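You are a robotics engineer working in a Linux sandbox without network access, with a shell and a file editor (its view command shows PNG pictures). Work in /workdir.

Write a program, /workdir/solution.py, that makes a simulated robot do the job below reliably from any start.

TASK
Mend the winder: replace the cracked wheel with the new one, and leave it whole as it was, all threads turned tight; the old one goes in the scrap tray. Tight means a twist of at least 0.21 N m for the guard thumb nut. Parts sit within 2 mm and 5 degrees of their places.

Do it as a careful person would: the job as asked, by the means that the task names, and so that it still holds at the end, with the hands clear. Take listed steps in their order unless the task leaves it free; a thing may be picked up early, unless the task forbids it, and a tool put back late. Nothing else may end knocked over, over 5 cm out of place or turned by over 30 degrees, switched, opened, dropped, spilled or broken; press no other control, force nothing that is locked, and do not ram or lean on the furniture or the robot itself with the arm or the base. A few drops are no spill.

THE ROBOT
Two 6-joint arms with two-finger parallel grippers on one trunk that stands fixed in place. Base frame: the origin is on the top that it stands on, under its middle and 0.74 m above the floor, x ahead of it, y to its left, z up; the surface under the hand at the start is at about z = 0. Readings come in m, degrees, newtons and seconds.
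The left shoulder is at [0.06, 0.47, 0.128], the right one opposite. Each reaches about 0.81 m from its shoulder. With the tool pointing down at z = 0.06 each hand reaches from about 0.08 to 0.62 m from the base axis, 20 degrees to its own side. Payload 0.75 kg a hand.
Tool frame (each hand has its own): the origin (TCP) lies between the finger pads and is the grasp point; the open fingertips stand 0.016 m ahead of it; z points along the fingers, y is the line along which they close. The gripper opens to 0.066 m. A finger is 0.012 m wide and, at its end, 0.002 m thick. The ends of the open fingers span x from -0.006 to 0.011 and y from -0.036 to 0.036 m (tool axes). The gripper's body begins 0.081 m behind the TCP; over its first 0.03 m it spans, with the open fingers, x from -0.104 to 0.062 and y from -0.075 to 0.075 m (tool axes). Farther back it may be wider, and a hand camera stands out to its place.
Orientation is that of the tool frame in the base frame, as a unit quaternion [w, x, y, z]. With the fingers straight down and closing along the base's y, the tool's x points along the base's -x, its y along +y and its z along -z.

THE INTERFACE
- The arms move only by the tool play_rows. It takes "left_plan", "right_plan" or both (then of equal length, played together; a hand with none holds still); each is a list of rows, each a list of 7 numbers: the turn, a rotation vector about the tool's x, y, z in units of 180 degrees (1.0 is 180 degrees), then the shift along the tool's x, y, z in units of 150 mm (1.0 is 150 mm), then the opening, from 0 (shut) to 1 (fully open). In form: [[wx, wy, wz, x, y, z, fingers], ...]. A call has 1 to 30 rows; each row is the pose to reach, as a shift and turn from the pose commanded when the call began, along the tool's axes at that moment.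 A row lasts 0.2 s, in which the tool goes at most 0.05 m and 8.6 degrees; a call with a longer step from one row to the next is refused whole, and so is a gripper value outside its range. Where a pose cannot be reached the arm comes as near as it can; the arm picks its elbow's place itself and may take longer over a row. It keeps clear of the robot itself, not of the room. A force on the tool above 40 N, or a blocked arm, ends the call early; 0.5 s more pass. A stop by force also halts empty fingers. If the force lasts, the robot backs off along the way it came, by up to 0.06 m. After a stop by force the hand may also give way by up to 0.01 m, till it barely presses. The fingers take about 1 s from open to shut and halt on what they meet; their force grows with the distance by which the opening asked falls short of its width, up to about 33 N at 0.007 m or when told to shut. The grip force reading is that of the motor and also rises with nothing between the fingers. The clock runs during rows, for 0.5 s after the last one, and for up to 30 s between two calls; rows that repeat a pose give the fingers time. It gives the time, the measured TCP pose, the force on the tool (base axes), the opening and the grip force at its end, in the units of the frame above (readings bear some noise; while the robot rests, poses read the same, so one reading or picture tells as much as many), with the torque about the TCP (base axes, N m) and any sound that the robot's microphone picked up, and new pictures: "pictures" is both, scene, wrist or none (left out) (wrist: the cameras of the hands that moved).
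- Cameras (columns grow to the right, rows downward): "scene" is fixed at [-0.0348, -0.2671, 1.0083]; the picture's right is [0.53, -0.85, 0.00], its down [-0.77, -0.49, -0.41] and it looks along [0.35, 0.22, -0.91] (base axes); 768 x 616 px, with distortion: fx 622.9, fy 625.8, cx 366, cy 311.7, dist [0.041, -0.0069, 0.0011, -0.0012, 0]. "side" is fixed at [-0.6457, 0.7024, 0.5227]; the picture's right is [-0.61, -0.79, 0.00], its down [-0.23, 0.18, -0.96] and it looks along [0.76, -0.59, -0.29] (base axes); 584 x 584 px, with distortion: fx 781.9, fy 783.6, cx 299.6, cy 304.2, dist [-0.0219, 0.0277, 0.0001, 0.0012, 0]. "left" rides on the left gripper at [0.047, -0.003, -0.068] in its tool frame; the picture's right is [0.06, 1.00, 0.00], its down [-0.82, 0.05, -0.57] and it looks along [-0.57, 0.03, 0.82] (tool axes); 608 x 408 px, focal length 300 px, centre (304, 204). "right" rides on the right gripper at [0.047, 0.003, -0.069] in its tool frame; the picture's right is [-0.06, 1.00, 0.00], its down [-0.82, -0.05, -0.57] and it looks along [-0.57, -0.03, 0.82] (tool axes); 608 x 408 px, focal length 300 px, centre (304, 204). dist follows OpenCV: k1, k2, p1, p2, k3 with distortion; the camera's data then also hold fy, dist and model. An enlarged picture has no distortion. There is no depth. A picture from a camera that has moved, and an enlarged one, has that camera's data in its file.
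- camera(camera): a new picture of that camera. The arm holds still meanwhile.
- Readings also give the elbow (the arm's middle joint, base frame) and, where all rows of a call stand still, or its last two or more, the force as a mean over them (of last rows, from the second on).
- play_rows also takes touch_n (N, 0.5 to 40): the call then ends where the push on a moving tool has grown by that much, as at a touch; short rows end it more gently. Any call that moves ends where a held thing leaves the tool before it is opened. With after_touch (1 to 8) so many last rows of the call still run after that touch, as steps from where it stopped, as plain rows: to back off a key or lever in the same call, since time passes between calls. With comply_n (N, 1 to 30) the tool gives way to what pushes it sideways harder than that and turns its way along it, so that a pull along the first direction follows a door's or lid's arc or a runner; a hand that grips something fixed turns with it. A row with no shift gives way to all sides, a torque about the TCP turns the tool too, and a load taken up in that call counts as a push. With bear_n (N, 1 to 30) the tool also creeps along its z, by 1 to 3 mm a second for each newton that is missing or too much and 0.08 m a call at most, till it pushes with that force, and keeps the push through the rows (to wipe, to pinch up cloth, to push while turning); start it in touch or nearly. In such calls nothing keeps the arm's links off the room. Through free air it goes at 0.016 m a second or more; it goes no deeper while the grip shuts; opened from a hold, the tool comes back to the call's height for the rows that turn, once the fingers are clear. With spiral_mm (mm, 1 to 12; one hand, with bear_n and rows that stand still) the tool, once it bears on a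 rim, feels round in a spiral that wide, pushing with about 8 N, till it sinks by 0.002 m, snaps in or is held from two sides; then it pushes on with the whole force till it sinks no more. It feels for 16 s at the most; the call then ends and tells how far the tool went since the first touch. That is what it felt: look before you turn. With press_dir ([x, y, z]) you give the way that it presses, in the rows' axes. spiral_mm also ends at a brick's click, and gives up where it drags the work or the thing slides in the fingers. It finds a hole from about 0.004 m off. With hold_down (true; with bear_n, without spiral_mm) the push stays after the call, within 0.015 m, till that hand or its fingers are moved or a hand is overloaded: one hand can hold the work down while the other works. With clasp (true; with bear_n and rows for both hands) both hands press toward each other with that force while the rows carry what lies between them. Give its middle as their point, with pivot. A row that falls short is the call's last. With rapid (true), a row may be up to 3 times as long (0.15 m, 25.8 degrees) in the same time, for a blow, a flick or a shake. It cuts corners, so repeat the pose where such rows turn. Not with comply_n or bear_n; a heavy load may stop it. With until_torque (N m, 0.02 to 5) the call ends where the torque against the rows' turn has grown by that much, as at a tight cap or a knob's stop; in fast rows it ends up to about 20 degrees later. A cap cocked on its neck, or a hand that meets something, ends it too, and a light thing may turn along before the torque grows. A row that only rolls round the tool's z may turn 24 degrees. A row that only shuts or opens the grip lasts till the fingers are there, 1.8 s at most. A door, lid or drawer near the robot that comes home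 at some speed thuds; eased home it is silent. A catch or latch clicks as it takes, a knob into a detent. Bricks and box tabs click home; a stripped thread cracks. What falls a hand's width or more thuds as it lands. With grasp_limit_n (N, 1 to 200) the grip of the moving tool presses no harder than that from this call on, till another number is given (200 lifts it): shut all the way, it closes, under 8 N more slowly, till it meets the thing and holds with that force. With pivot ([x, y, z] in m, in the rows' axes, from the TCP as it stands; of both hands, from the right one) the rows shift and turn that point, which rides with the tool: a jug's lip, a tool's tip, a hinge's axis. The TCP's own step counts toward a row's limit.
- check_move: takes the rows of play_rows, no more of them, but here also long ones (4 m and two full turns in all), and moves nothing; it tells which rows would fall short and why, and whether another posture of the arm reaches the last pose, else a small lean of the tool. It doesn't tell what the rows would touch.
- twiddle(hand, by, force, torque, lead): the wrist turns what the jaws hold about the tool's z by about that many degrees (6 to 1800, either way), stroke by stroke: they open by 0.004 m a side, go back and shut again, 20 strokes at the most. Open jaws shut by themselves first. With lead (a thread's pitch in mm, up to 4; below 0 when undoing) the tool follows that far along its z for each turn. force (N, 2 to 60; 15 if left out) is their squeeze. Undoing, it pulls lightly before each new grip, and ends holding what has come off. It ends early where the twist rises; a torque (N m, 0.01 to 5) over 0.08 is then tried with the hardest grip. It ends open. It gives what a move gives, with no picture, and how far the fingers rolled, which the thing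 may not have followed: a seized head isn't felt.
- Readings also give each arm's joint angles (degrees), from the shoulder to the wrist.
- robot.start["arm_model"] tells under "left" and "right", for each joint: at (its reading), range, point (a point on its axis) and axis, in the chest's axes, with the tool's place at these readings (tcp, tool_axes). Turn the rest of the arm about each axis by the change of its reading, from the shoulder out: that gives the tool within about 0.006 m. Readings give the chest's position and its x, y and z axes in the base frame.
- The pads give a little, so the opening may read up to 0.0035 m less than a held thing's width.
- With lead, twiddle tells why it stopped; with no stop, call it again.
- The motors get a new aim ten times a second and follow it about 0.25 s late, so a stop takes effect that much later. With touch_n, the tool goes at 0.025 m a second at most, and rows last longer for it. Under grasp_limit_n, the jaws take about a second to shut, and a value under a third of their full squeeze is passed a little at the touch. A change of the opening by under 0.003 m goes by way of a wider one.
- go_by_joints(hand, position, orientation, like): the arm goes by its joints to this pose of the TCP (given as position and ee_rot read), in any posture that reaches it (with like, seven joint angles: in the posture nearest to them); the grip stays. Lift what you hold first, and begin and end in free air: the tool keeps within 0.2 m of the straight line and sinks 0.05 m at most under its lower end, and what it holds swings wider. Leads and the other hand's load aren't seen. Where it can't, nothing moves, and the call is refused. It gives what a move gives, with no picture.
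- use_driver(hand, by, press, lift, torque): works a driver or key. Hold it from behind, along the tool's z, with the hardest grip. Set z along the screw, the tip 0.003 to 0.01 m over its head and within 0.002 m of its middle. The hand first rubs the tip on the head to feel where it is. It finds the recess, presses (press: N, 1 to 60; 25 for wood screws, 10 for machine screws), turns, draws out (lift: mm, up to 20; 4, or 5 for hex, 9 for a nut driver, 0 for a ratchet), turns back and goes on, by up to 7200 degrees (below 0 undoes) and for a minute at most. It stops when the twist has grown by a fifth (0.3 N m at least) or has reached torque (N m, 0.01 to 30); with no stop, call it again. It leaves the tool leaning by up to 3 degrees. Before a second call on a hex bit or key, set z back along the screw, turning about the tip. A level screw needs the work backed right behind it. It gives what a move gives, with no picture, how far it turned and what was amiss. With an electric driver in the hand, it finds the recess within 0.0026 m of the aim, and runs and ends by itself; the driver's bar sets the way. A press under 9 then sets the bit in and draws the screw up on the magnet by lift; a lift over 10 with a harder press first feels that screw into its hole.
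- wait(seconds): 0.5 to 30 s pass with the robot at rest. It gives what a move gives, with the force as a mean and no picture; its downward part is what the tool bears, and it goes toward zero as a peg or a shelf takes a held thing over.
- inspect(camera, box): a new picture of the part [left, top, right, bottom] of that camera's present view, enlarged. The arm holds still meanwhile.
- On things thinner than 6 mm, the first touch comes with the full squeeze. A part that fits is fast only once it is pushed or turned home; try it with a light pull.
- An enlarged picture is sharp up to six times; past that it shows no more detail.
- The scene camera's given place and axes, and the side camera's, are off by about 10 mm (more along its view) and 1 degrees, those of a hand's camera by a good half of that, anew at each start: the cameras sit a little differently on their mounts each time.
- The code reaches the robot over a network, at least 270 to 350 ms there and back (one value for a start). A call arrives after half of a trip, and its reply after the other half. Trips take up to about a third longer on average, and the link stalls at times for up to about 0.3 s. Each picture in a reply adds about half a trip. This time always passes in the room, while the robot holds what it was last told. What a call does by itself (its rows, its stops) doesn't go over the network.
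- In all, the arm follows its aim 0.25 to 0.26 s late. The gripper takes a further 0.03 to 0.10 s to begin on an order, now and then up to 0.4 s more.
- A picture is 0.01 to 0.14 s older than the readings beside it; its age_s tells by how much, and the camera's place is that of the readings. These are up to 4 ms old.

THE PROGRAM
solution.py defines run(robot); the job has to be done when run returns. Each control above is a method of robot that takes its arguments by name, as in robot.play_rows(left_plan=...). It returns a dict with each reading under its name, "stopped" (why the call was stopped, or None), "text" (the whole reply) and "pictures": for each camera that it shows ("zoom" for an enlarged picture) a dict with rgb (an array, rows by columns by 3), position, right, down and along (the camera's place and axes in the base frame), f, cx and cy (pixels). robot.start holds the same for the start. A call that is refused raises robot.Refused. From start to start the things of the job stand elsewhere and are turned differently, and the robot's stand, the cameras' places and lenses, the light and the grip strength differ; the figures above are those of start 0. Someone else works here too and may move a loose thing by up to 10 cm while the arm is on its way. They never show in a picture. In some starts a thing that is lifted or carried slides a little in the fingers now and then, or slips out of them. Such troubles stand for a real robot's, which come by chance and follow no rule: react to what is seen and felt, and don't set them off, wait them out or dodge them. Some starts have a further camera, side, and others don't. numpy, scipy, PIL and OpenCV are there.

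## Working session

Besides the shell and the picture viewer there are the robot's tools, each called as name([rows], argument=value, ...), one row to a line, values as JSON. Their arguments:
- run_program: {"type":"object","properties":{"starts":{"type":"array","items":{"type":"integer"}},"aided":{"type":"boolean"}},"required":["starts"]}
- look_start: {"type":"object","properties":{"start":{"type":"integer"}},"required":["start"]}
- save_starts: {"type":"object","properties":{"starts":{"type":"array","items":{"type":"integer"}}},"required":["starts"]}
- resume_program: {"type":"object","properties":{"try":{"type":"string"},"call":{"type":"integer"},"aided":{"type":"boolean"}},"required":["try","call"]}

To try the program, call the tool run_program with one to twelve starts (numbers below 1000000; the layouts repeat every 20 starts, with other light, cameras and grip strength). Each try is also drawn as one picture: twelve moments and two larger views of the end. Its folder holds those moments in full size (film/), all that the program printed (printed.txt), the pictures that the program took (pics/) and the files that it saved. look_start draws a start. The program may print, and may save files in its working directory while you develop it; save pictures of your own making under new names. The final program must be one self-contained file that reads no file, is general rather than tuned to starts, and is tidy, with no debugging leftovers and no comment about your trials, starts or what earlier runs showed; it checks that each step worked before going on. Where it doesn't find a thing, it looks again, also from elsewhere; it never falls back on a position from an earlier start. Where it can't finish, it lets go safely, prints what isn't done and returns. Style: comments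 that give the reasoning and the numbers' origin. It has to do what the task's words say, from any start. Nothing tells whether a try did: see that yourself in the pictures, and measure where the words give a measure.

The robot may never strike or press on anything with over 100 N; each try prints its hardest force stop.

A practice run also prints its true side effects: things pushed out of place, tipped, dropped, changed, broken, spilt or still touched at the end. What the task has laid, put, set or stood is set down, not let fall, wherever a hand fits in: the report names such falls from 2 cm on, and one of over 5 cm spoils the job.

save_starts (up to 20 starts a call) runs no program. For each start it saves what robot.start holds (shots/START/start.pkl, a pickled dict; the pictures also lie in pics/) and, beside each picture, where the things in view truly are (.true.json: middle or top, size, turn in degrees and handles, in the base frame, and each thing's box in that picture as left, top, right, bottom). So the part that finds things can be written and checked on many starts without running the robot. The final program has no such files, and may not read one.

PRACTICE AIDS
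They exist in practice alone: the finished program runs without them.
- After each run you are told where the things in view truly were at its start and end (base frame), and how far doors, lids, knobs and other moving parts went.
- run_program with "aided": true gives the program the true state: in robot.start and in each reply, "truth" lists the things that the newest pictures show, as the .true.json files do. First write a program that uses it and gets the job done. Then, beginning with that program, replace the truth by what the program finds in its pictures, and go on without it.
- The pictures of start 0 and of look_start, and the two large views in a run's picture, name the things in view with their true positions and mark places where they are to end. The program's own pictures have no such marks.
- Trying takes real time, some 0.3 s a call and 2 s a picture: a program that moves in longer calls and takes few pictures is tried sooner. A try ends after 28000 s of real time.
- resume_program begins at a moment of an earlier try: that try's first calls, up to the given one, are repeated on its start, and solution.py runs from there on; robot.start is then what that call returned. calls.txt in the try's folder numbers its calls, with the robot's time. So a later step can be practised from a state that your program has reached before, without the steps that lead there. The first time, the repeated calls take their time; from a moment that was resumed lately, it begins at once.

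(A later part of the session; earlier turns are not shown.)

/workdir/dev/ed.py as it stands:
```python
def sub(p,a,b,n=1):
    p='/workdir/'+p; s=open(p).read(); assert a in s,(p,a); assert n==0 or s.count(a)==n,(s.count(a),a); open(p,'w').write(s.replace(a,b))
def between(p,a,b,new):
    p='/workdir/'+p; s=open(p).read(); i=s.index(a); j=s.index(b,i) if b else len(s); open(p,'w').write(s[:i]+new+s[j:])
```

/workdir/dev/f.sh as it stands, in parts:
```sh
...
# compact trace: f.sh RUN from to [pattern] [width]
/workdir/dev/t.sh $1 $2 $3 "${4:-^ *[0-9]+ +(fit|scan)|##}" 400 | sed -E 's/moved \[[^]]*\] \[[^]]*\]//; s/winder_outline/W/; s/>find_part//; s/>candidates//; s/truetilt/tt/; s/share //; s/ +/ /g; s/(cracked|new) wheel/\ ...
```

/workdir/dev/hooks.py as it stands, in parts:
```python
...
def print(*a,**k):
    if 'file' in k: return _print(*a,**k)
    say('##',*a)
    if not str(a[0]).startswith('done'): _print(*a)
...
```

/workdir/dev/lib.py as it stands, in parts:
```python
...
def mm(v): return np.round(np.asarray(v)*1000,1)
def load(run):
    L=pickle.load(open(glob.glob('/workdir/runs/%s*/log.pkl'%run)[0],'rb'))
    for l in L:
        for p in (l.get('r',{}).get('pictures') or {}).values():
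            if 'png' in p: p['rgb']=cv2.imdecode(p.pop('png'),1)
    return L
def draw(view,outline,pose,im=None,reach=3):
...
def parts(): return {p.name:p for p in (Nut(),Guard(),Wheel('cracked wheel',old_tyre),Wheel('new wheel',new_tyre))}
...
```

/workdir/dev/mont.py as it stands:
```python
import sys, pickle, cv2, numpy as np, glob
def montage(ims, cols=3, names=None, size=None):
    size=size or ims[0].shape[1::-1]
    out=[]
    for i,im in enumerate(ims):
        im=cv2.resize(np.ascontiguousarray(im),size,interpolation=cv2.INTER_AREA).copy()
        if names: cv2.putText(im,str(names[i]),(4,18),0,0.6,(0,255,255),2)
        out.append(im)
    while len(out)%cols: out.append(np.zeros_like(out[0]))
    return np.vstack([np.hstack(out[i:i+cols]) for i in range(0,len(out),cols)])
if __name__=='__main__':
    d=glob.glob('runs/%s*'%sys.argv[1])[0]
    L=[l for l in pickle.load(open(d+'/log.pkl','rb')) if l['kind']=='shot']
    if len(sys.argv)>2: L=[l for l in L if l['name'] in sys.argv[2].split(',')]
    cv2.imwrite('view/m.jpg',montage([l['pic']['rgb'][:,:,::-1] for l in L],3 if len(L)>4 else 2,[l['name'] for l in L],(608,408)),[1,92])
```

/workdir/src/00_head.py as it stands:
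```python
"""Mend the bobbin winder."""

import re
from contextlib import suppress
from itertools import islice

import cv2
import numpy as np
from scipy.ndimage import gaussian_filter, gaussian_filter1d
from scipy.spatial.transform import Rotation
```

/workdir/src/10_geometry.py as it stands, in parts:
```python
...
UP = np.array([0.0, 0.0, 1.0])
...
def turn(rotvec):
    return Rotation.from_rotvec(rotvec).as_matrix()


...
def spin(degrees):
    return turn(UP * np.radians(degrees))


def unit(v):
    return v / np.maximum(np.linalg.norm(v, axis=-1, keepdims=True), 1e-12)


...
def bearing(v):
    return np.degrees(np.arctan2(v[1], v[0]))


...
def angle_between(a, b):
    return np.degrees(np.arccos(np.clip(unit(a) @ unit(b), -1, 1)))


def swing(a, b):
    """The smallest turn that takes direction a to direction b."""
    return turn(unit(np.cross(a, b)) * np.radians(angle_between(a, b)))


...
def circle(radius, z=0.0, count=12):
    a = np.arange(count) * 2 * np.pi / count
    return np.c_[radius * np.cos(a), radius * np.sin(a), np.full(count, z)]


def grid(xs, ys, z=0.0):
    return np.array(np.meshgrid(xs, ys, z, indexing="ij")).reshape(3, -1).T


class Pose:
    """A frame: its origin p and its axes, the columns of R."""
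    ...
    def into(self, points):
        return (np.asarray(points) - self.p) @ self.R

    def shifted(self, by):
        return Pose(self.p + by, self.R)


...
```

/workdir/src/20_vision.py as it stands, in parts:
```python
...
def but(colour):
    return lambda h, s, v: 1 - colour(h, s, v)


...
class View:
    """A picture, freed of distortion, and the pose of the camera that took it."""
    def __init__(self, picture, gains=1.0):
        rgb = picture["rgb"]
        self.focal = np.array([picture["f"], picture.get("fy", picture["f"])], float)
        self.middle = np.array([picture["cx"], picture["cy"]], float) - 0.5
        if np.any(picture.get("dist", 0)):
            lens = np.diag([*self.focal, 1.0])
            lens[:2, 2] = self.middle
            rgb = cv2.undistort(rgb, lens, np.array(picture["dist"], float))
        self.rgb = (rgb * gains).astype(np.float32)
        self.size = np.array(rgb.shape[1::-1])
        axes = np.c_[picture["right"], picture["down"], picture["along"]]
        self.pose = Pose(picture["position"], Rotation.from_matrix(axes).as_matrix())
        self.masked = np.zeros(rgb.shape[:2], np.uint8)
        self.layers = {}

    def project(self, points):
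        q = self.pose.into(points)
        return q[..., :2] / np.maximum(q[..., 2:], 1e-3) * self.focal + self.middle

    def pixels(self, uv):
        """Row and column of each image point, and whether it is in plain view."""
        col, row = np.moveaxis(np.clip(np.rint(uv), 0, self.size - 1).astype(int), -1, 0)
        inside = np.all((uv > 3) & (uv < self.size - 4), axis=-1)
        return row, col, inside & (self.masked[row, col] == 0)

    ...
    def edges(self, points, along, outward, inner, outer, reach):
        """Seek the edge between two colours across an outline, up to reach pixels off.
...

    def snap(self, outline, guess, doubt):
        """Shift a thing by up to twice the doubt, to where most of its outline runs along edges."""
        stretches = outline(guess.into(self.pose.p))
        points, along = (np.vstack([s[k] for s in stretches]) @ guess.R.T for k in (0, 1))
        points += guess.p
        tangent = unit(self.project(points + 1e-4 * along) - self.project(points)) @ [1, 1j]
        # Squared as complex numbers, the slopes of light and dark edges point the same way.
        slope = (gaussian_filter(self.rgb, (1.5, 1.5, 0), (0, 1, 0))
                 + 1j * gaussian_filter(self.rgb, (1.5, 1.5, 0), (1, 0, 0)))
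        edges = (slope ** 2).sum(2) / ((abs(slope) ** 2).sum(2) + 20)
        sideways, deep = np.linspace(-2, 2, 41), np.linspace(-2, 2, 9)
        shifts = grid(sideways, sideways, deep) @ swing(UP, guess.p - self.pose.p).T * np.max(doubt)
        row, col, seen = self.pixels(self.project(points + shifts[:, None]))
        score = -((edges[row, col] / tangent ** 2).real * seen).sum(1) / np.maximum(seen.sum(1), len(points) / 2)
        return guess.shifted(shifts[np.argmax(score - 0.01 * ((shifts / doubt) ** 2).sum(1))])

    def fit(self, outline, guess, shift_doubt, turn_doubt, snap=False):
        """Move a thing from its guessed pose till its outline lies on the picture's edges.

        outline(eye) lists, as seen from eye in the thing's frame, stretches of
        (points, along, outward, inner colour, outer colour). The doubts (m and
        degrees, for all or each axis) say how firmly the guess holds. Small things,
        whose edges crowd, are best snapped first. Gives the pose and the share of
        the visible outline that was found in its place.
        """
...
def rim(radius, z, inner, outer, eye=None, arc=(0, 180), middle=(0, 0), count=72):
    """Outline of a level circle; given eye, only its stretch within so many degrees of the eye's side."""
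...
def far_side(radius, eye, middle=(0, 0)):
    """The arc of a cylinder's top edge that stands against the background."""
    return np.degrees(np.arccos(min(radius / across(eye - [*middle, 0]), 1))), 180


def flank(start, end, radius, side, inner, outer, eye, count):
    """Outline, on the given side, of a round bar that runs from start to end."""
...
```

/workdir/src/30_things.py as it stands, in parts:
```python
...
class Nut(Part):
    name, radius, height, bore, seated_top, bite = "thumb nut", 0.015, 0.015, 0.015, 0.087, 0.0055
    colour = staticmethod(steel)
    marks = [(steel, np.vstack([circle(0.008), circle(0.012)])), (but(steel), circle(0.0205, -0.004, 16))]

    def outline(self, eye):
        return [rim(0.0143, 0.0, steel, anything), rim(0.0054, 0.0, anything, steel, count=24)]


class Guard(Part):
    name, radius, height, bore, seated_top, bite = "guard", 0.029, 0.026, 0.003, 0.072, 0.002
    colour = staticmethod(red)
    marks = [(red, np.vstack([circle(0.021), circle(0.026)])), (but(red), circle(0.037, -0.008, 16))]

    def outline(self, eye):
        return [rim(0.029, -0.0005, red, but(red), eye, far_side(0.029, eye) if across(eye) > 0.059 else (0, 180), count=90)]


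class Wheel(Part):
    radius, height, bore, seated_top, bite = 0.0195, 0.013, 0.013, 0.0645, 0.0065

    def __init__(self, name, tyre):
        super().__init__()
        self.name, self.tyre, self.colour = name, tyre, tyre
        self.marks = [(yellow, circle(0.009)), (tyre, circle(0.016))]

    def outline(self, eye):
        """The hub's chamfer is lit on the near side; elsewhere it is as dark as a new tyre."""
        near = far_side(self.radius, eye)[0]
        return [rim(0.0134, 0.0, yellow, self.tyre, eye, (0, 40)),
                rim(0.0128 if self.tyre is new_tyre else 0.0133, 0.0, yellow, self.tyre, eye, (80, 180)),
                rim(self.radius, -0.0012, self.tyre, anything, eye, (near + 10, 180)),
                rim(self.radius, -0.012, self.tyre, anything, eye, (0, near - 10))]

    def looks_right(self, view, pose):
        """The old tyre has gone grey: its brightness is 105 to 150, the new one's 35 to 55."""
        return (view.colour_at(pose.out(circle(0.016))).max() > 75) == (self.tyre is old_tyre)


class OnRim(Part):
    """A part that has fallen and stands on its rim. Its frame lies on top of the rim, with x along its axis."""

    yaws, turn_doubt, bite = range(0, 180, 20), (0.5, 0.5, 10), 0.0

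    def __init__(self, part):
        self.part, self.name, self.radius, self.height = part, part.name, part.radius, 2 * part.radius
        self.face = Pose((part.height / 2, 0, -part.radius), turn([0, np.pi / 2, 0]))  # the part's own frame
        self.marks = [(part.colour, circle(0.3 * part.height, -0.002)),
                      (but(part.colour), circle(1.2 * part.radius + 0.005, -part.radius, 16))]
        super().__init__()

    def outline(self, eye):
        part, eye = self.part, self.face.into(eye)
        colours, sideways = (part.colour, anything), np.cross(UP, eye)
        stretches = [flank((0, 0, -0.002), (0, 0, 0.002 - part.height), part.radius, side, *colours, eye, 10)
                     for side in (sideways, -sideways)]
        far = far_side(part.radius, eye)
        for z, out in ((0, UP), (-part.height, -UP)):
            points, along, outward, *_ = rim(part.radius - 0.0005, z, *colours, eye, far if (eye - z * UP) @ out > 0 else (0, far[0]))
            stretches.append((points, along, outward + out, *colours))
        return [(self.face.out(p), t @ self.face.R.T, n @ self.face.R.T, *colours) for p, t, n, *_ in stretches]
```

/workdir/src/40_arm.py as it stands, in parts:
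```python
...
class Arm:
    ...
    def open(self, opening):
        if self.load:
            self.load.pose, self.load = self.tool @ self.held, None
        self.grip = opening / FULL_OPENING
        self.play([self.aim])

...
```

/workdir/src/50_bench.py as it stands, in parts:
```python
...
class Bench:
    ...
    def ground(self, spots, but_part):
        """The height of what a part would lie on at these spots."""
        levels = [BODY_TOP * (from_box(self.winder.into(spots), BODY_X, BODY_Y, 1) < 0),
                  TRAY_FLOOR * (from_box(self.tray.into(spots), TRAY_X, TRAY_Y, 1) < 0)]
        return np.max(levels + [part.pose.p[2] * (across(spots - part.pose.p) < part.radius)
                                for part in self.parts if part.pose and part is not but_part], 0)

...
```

View /workdir/view/m.jpg

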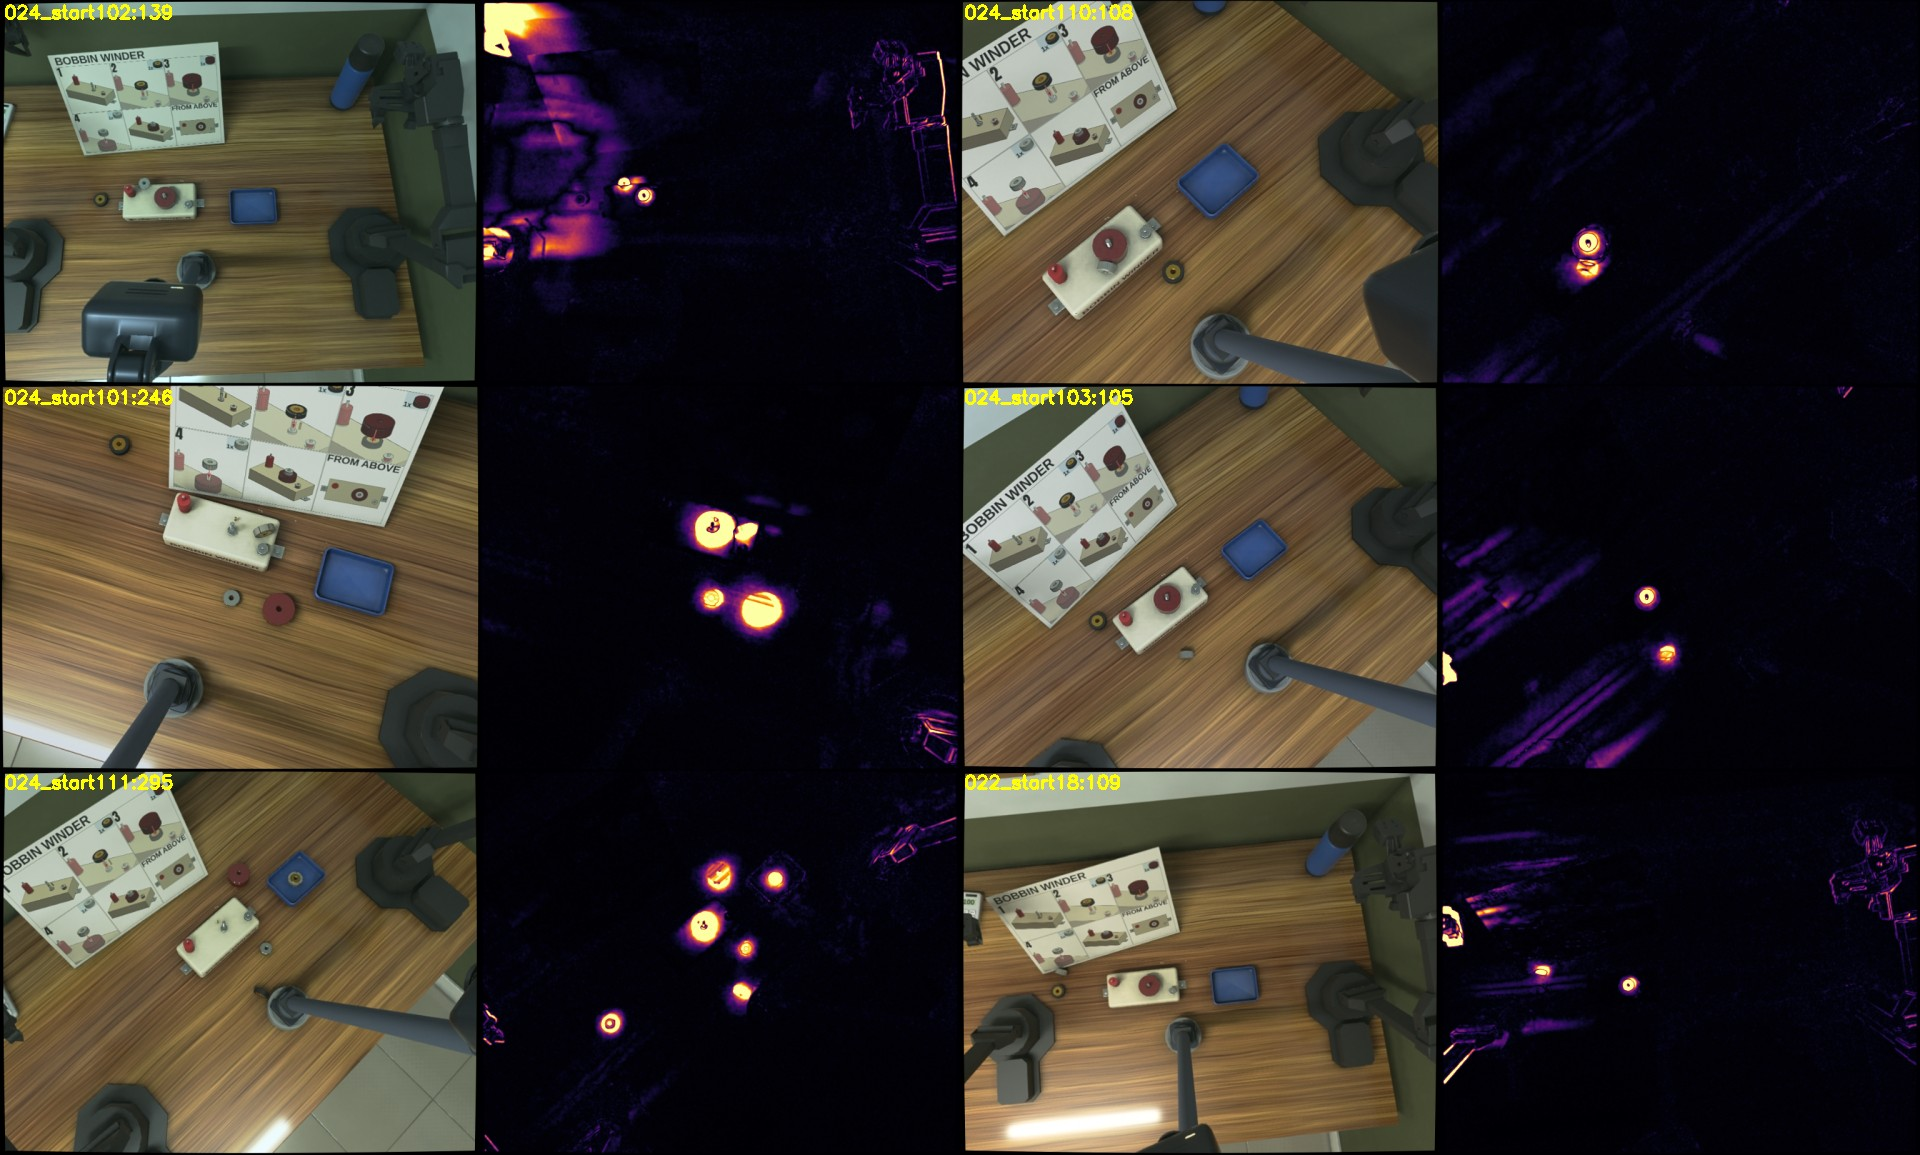

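```bash
cd /workdir && cp -r src /tmp/src_before_tumble && cat > /tmp/e1.py <<'E'
import sys; sys.path.insert(0,'/workdir/dev')
from ed import *
between('src/30_things.py','class OnRim(Part):',None,'''class Tumbled(Part):
    """A part that has fallen and stands on its rim or leans. Its frame lies in its middle, with z along its axis."""

    turn_doubt, bite = 12, 0.008
    turns = [spin(yaw) @ turn([0, np.radians(tilt), 0])
             for tilt, yaws in ((90, range(0, 180, 20)), (60, range(0, 360, 30)), (30, range(0, 360, 45))) for yaw in yaws]

    def __init__(self, part):
        self.part, self.name, self.radius, self.height = part, part.name, part.radius, part.radius
        self.marks = [(part.colour, circle(0.3 * part.height, 0.7 * part.radius)),
                      (but(part.colour), circle(1.2 * part.radius + 0.005, 0, 16))]
        super().__init__()

    def outline(self, eye):
        """The band round it, and the face that shows. The nut's face then mirrors the ground."""
        colours, sideways = (self.part.colour, anything), np.cross(UP, eye)
        face, far = np.copysign(self.part.height / 2, eye[2]), far_side(self.radius, eye)
        ends = np.outer((0.85 * face, -0.85 * face), UP)  # its edges are chamfered
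        stretches = [flank(*ends, self.radius, side, *colours, eye, 10) for side in (sideways, -sideways)]
        for end in ends:
            points, along, outward, *_ = rim(self.radius, end[2], *colours, eye, (0, far[0]))
            stretches.append((points, along, 0 * outward + unit(end), *colours))
        return stretches + [rim(self.radius - 0.0005, face, anything, anything, eye, far, count=36),
                            rim(self.part.inset, face, anything, anything, count=18)]
''')
sub('src/30_things.py','''    colour = staticmethod(steel)''','''    colour, inset = staticmethod(steel), 0.0054''')
sub('src/30_things.py','''    colour = staticmethod(red)''','''    colour, inset = staticmethod(red), 0.0045''')
sub('src/30_things.py','''    radius, height, bore, seated_top, bite = 0.0195, 0.013, 0.013, 0.0645, 0.0065
''','''    radius, height, bore, seated_top, bite = 0.0195, 0.013, 0.013, 0.0645, 0.0065
    inset = 0.0133
''')
E
python3 /tmp/e1.py; cat > dev/tum0.py <<'E'
from lib import *
import sys,time
TRUE={'guard thumb nut':'thumb nut','wheel guard':'guard','cracked wheel':'cracked wheel','new wheel':'new wheel'}
S={'024_start101':('cracked wheel',[247,256,261,268]),'024_start103':('guard thumb nut',[106,115,120,127]),'024_start110':('guard thumb nut',[109,118,123,130]),'024_start111':('new wheel',[296,307,315,325]),'024_start110 ':('cracked wheel',[318]),'024_start109':('wheel guard',[277,285,290])}
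ims=[];names=[]
for run,(name,ns) in S.items():
    L={l['n']:l for l in load(run.strip())}
    for n in ns:
        r=L[n]['r']; t=[t for t in r['truth'] if t['name']==name][0]; v=View(r['pictures']['zoom']); part=parts()[TRUE[name]]; sh=Tumbled(part)
        b=t['box']; uv=np.array([b[0]+b[2],b[1]+b[3]])/2; ray=v.pose.R@unit(np.r_[(uv-v.middle)/v.focal,1]); c=v.pose.p+ray*np.linalg.norm(np.array(t['centre'])-v.pose.p)
        t0=time.time(); F=sorted(((*v.fit(sh.outline,Pose(c,R),0.003,12,snap=True),) for R in sh.turns),key=lambda f:-f[1]); pose,share=F[0]
        flat=v.fit(part.outline,Pose(c+UP*0.002),0.003,1.5,snap=True)[1]
        d=lambda p:'%.2f t%3.0f y%4.0f'%(p[1],angle_between(p[0].R[:,2],UP),bearing(p[0].R[:,2])%180)
        print(run[4:],n,name[-5:],'true',t['tilt'],(t['yaw']+90)%180,'|',' | '.join(d(p) for p in F[:3]),mm(pose.p-c),'flat %.2f'%flat,'%.0fs'%(time.time()-t0))
        ims.append(draw(v,sh.outline,pose)); names.append('%s %.2f'%(n,share))
cv2.imwrite('view/m.jpg',montage(ims,4,names,(456,306)),[1,88])
E
python3 dev/tum0.py
```

```text
Traceback (most recent call last):
  File "/workdir/dev/tum0.py", line 10, in <module>
    b=t['box']; uv=np.array([b[0]+b[2],b[1]+b[3]])/2; ray=v.pose.R@unit(np.r_[(uv-v.middle)/v.focal,1]); c=v.pose.p+ray*np.linalg.norm(np.array(t['centre'])-v.pose.p)
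      ~^^^^^^^
KeyError: 'box'
```

View /workdir/view/m.jpg

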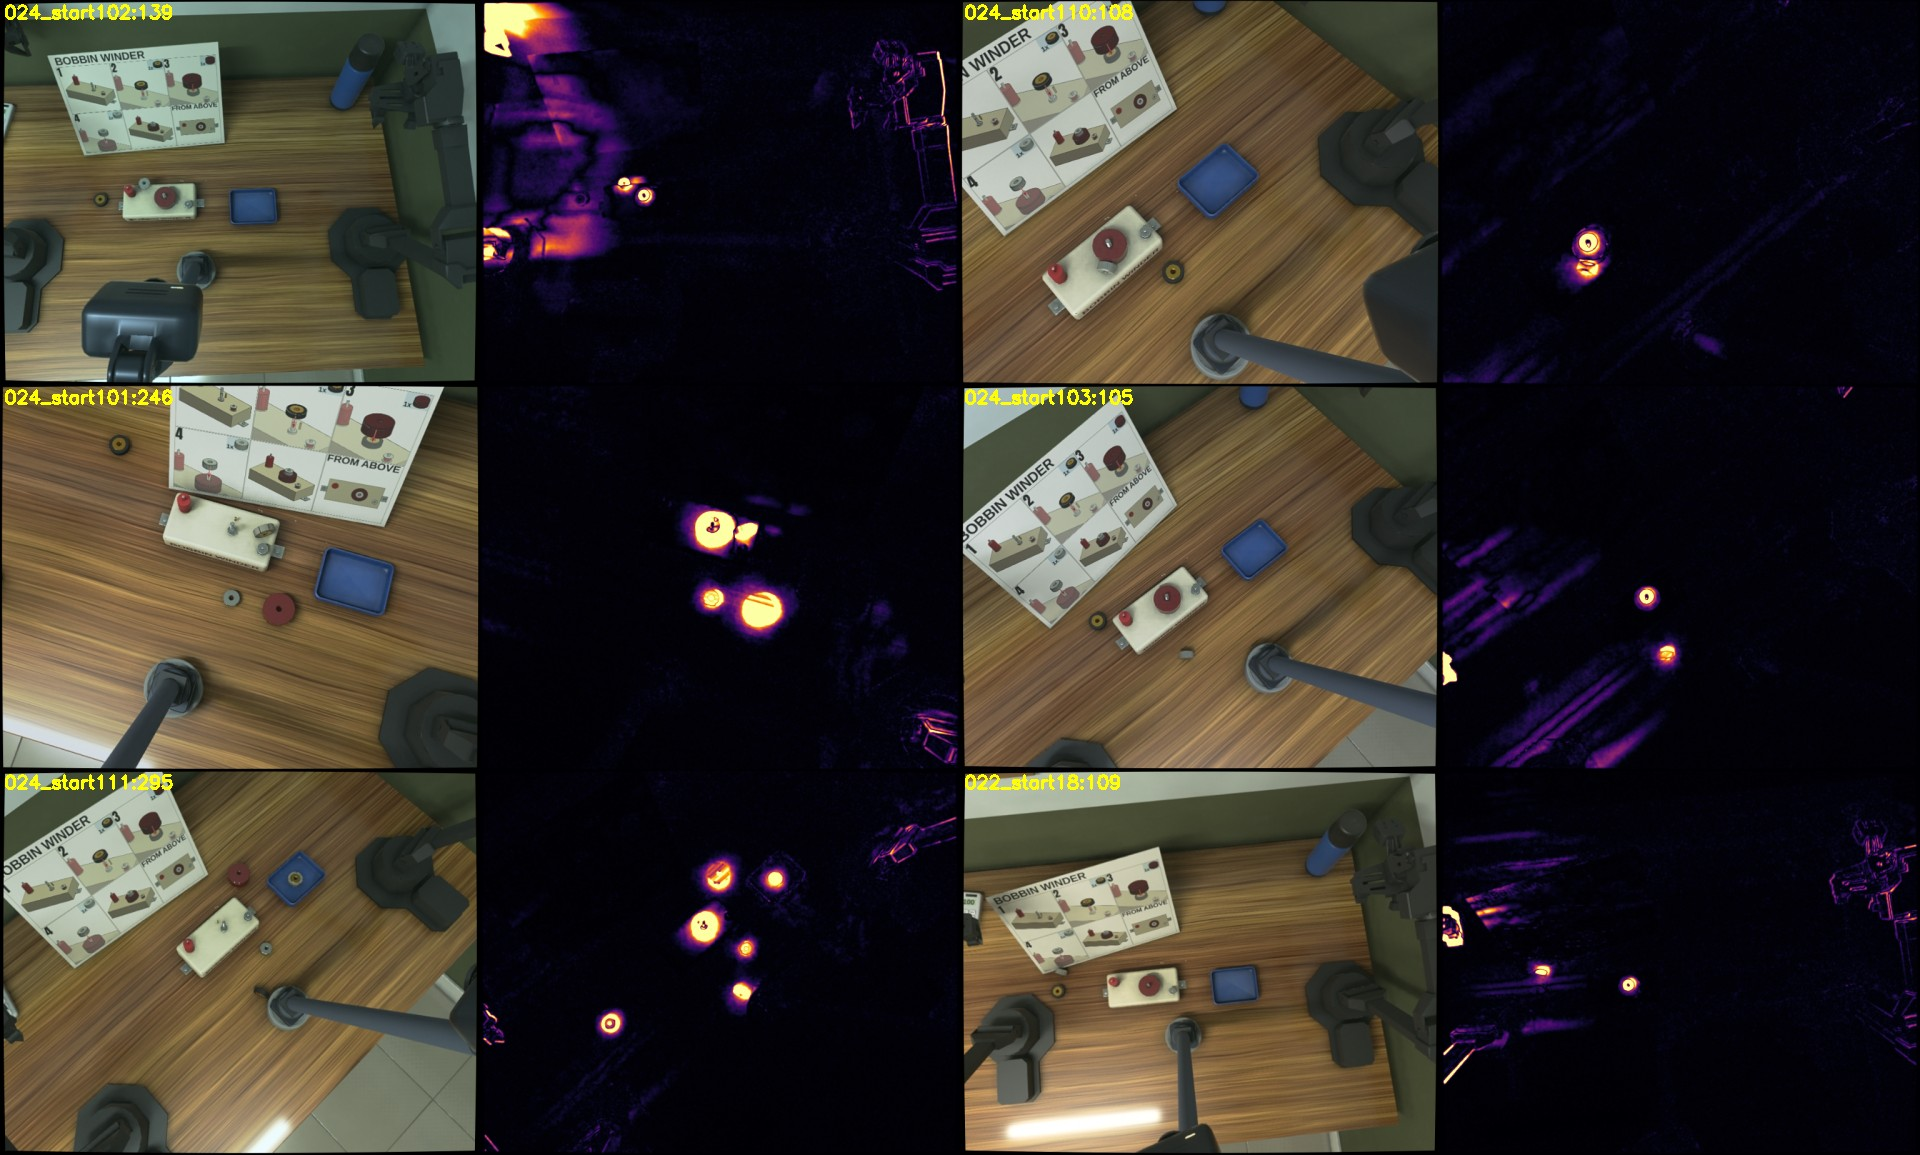

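```bash
cd /workdir && python3 - <<'E'
import sys; sys.path.insert(0,'dev')
from ed import *
sub('dev/tum0.py',"b=t['box']; uv=np.array([b[0]+b[2],b[1]+b[3]])/2;","uv=np.array(UV[n],float)/[456,306]*v.size;")
sub('dev/tum0.py',"ims=[];names=[]","""UV={247:(242,160),256:(232,158),261:(224,158),268:(230,155),106:(229,151),115:(234,146),120:(231,145),127:(239,153),109:(221,151),118:(233,148),123:(233,152),130:(228,155),296:(236,155),307:(223,158),315:(224,145),325:(236,145),318:(236,155),277:(236,155),285:(228,153),290:(228,153)}
ims=[];names=[]""")
E
python3 dev/tum0.py
```

```text
start101 247 wheel true 90 33.0 | 0.55 t 89 y  39 | 0.51 t 28 y 135 | 0.48 t 58 y  33 [-2.1  2.9  0.3] flat 0.26 8s
start101 256 wheel true 90 33.0 | 0.43 t 90 y  39 | 0.42 t 90 y  21 | 0.41 t 61 y  29 [ 0.8 -3.4 -1.5] flat 0.24 7s
start101 261 wheel true 90 33.0 | 0.64 t 31 y   2 | 0.48 t 61 y  88 | 0.48 t 30 y  49 [-4.3 -1.3  2. ] flat 0.26 7s
start101 268 wheel true 90 33.0 | 0.49 t 90 y  20 | 0.45 t 30 y   4 | 0.40 t 60 y  30 [ 2.5 -4.4 -1.5] flat 0.23 6s
start103 106 b nut true 90 143.0 | 0.55 t 90 y 142 | 0.41 t 62 y 149 | 0.32 t 62 y 144 [0.3 0.2 0.1] flat 0.31 7s
start103 115 b nut true 90 143.0 | 0.54 t 89 y 139 | 0.42 t 63 y 150 | 0.39 t 91 y 100 [ 0.1 -0.2  2.6] flat 0.29 7s
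start103 120 b nut true 90 143.0 | 0.61 t 88 y 140 | 0.42 t 59 y 179 | 0.41 t 61 y 149 [-0.2 -0.6  1.2] flat 0.34 6s
start103 127 b nut true 90 143.0 | 0.53 t 90 y 142 | 0.45 t 29 y 137 | 0.42 t 89 y 179 [-0.1 -1.7 -2. ] flat 0.31 6s
start110 109 b nut true 90 127.0 | 0.59 t 60 y 121 | 0.55 t 90 y 121 | 0.55 t 59 y  91 [-0.4  1.4 -0.3] flat 0.46 8s
start110 118 b nut true 90 127.0 | 0.61 t 89 y 120 | 0.52 t 30 y  92 | 0.50 t 61 y  89 [-0.7  0.   1.3] flat 0.51 6s
start110 123 b nut true 90 127.0 | 0.76 t 90 y 123 | 0.54 t 30 y  46 | 0.54 t 30 y 179 [-0.5 -0.3  2. ] flat 0.42 6s
start110 130 b nut true 90 127.0 | 0.62 t 90 y 120 | 0.48 t 29 y   2 | 0.47 t 59 y  60 [-1.  -0.4  0.8] flat 0.35 6s
start111 296 wheel true 90 110.0 | 0.38 t 90 y 104 | 0.38 t 91 y 116 | 0.21 t 62 y 114 [-0.8  1.3 -0.4] flat 0.06 8s
start111 307 wheel true 90 110.0 | 0.35 t 89 y 118 | 0.26 t 89 y 102 | 0.24 t 33 y  92 [ 1.5  1.3 -3.8] flat 0.06 7s
start111 315 wheel true 90 110.0 | 0.24 t 89 y 119 | 0.22 t 89 y 102 | 0.19 t 30 y  58 [ 2.5  1.5 -1.5] flat 0.07 6s
start111 325 wheel true 90 110.0 | 0.30 t 90 y 118 | 0.24 t 30 y  64 | 0.20 t 90 y 100 [ 0.5 -0.9 -1.5] flat 0.07 6s
start110  318 wheel true 148 161.0 | 0.71 t 30 y  41 | 0.64 t 27 y  91 | 0.59 t 30 y 132 [ 3.1  2.6 -0. ] flat 0.46 7s
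start109 277 guard true 42 9.0 | 0.37 t 60 y  64 | 0.36 t 59 y  29 | 0.35 t 89 y  80 [0.4 4.  0.4] flat 0.30 7s
start109 285 guard true 42 9.0 | 0.39 t 23 y  47 | 0.38 t 30 y  89 | 0.36 t 29 y 175 [-2.6  0.3  1.3] flat 0.46 6s
start109 290 guard true 42 9.0 | 0.52 t 30 y 132 | 0.47 t 30 y 177 | 0.34 t 26 y  54 [-3.2 -2.  -0.8] flat 0.38 6s
```

View /workdir/view/m.jpg

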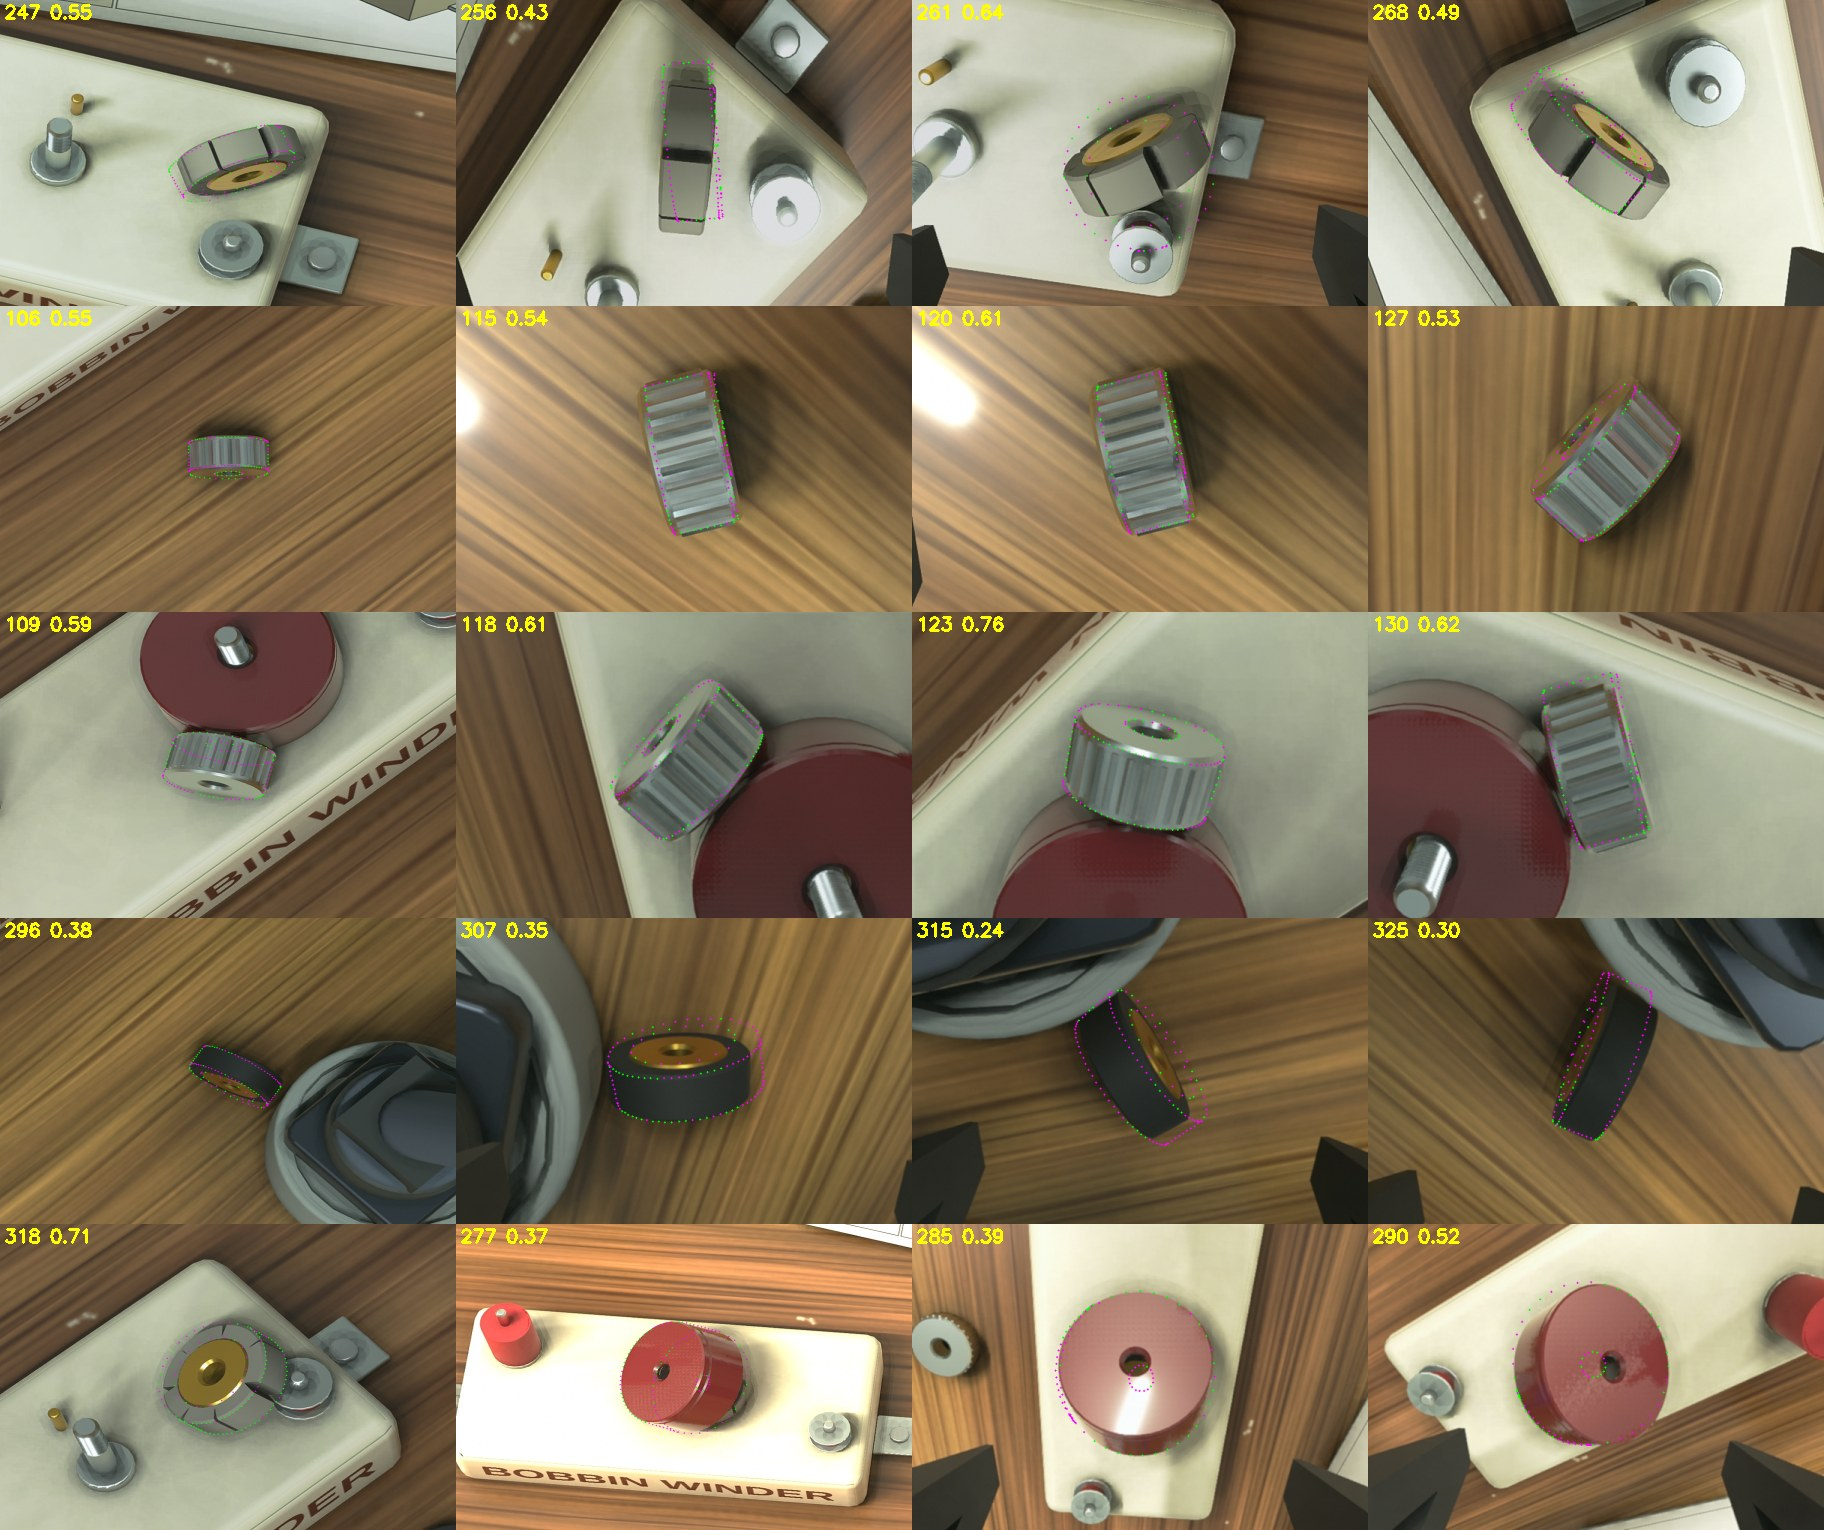

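```bash
cd /workdir && cat > /tmp/e2.py <<'E'
import sys; sys.path.insert(0,'/workdir/dev')
from ed import *
between('src/20_vision.py','    def snap(self','    def fit(self','''    @cached_property
    def slopes(self):
        """Squared as complex numbers, the slopes of light and dark edges point the same way."""
        slope = (gaussian_filter(self.rgb, (1.5, 1.5, 0), (0, 1, 0))
                 + 1j * gaussian_filter(self.rgb, (1.5, 1.5, 0), (1, 0, 0)))
        return (slope ** 2).sum(2) / ((abs(slope) ** 2).sum(2) + 20)

    def agreement(self, outline, pose, shifts=np.zeros((1, 3))):
        """For each shift, how well the outline runs along edges: 1 if all of it does, about 0 by chance."""
        stretches = outline(pose.into(self.pose.p))
        points, along = (np.vstack([s[k] for s in stretches]) @ pose.R.T for k in (0, 1))
        points += pose.p
        tangent = unit(self.project(points + 1e-4 * along) - self.project(points)) @ [1, 1j]
        row, col, seen = self.pixels(self.project(points + shifts[:, None]))
        return -((self.slopes[row, col] / tangent ** 2).real * seen).sum(1) / np.maximum(seen.sum(1), len(points) / 2)

    def snap(self, outline, guess, doubt):
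        """Shift a thing by up to twice the doubt, to where most of its outline runs along edges."""
        sideways, deep = np.linspace(-2, 2, 41), np.linspace(-2, 2, 9)
        shifts = grid(sideways, sideways, deep) @ swing(UP, guess.p - self.pose.p).T * np.max(doubt)
        score = self.agreement(outline, guess, shifts) - 0.01 * ((shifts / doubt) ** 2).sum(1)
        return guess.shifted(shifts[score.argmax()])

''')
sub('src/00_head.py','from itertools','from functools import cached_property\nfrom itertools')
E
python3 /tmp/e2.py; cat > dev/tum1.py <<'E'
from lib import *
import sys,time
src=open('dev/tum0.py').read(); exec(src[src.index('TRUE='):src.index('ims=[]')])
PX=float(sys.argv[1]); ims=[];names=[]
def small(pic,c):
    k=PX*1000/(pic['f']/np.linalg.norm(c-np.array(pic['position']))); im=cv2.resize(pic['rgb'],None,fx=k,fy=k,interpolation=cv2.INTER_AREA); k=im.shape[1]/pic['rgb'].shape[1]
    return View({**pic,'rgb':im,'f':pic['f']*k,'fy':pic.get('fy',pic['f'])*k,'cx':pic['cx']*k,'cy':pic['cy']*k})
def tumble(v,outline,c):
    rng=np.random.default_rng(0); sh=grid(np.linspace(-1,1,17),np.linspace(-1,1,17))
    beam=[Pose(c)]
    for spread,count,far,keep in ((0,300,0.008,6),(8,25,0.002,3),(4,25,0.001,1)):
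        out=[]
        for b in beam:
            for R in (Rotation.random(count,0).as_matrix() if not spread else turn(rng.normal(0,np.radians(spread),(count,3)))@b.R):
                p=Pose(b.p,R); s=v.agreement(outline,p,sh*far); out.append((s.max(),p.shifted(sh[s.argmax()]*far)))
        out.sort(key=lambda o:-o[0]); beam=[o[1] for o in out[:keep]]
    return out[0]
for run,(name,ns) in S.items():
    L={l['n']:l for l in load(run.strip())}
    for n in ns:
        r=L[n]['r']; t=[t for t in r['truth'] if t['name']==name][0]; v=View(r['pictures']['zoom']); part=parts()[TRUE[name]]; sh=Tumbled(part)
        uv=np.array(UV[n],float)/[456,306]*v.size; ray=v.pose.R@unit(np.r_[(uv-v.middle)/v.focal,1]); c=v.pose.p+ray*np.linalg.norm(np.array(t['centre'])-v.pose.p)
        w=small(r['pictures']['zoom'],c); t0=time.time(); s,pose=tumble(w,sh.outline,c); t1=time.time()-t0
        far=[tumble(w,sh.outline,c+v.pose.R[:,0]*d*(2*part.radius+0.005))[0] for d in (-1,1)]
        d=lambda p:'t%3.0f y%4.0f'%(angle_between(p.R[:,2],UP),bearing(p.R[:,2])%180)
        print(run[7:],n,name[-5:],'true',t['tilt'],(t['yaw']+90)%180,'| %.2f'%s,d(pose),mm(pose.p-c)[:2],'beside',np.round(far,2),'%.1fs'%t1)
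        ims.append(draw(v,sh.outline,pose)); names.append('%s %.2f'%(n,s))
cv2.imwrite('view/m.jpg',montage(ims,4,names,(456,306)),[1,88])
E
python3 dev/tum1.py 1.6; python3 dev/tum1.py 2.5 | cut -d'|' -f2
```

```text
rt101 247 wheel true 90 33.0 | 0.78 t 92 y  33 [0.1 0.3] beside [0.38 0.49] 1.5s
rt101 256 wheel true 90 33.0 | 0.80 t 90 y  29 [ 2.1 -2.1] beside [0.8  0.51] 1.4s
rt101 261 wheel true 90 33.0 | 0.61 t 88 y  35 [ 1.1 -0.9] beside [0.43 0.5 ] 1.3s
rt101 268 wheel true 90 33.0 | 0.71 t 90 y  30 [-0.4  0.6] beside [0.65 0.55] 1.4s
rt103 106 b nut true 90 143.0 | 0.70 t100 y 145 [ 1.9 -0.3] beside [0.38 0.43] 1.5s
rt103 115 b nut true 90 143.0 | 0.72 t 89 y 141 [-0.4 -0.5] beside [0.62 0.44] 1.4s
rt103 120 b nut true 90 143.0 | 0.66 t 89 y 140 [-0.8 -1.1] beside [0.7  0.49] 1.4s
rt103 127 b nut true 90 143.0 | 0.69 t 99 y 143 [ 0.6 -1.6] beside [0.49 0.58] 1.4s
rt110 109 b nut true 90 127.0 | 0.52 t103 y 125 [ 1.1 -1. ] beside [0.25 0.58] 1.4s
rt110 118 b nut true 90 127.0 | 0.59 t102 y 136 [ 1.1 -4. ] beside [0.67 0.47] 1.4s
rt110 123 b nut true 90 127.0 | 0.55 t 97 y 126 [-0.6  0.1] beside [0.7 0.3] 1.4s
rt110 130 b nut true 90 127.0 | 0.60 t 85 y 119 [2.  0.3] beside [0.45 0.51] 1.5s
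rt111 296 wheel true 90 110.0 | 0.51 t 93 y 109 [-0.3  0. ] beside [0.38 0.61] 1.6s
rt111 307 wheel true 90 110.0 | 0.52 t 85 y 106 [-0.9  0.5] beside [0.76 0.56] 1.4s
rt111 315 wheel true 90 110.0 | 0.44 t102 y 110 [ 4.6 -1.1] beside [0.57 0.49] 1.4s
rt111 325 wheel true 90 110.0 | 0.53 t 92 y 111 [1.4 0.3] beside [0.44 0.65] 1.7s
rt110  318 wheel true 148 161.0 | 0.67 t 21 y 170 [2.1 3.4] beside [0.59 0.5 ] 1.4s
rt109 277 guard true 42 9.0 | 0.77 t 46 y  95 [-0.3  4.1] beside [0.38 0.55] 1.6s
rt109 285 guard true 42 9.0 | 0.87 t 45 y  95 [-1.3 -0.4] beside [0.54 0.53] 1.4s
rt109 290 guard true 42 9.0 | 0.77 t130 y 104 [-1.4 -0.4] beside [0.5  0.38] 1.4s
 0.75 t 90 y  33 [-0.1  0.1] beside [0.36 0.39] 1.8s
 0.76 t 89 y  28 [ 2.4 -2.1] beside [0.76 0.45] 1.5s
 0.59 t 91 y  32 [ 1.  -0.5] beside [0.38 0.53] 1.4s
 0.72 t 90 y  29 [-0.4  0.8] beside [0.6  0.54] 1.4s
 0.64 t 99 y 142 [ 2.3 -0.5] beside [0.42 0.52] 1.5s
 0.65 t 90 y 141 [-0.4 -0.8] beside [0.58 0.46] 1.4s
 0.62 t 88 y 142 [-0.4 -1.3] beside [0.65 0.42] 1.6s
 0.61 t 98 y 143 [ 0.8 -1.6] beside [0.52 0.47] 1.5s
 0.57 t 91 y 127 [0.  0.5] beside [0.27 0.47] 1.4s
 0.54 t 97 y 123 [ 1.4 -1.8] beside [0.7  0.39] 1.4s
 0.55 t 86 y 123 [-0.5 -0.3] beside [0.65 0.24] 1.4s
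 0.59 t 86 y 121 [1.8 0.5] beside [0.44 0.47] 1.4s
 0.48 t 91 y 109 [-0.4  0.4] beside [0.4  0.53] 1.5s
 0.45 t 84 y 106 [-0.9  0.5] beside [0.73 0.6 ] 1.5s
 0.42 t 85 y 112 [3.4 0.8] beside [0.55 0.51] 1.6s
 0.49 t 91 y 114 [-0.3 -0.1] beside [0.47 0.61] 1.4s
 0.63 t147 y  44 [2.5 2.7] beside [0.55 0.48] 1.5s
 0.72 t 43 y  93 [0.3 4.3] beside [0.28 0.49] 1.5s
 0.78 t 47 y  97 [-1.3  0.1] beside [0.53 0.49] 1.3s
 0.71 t  7 y   1 [-3.5  0.6] beside [0.46 0.47] 1.3s
```

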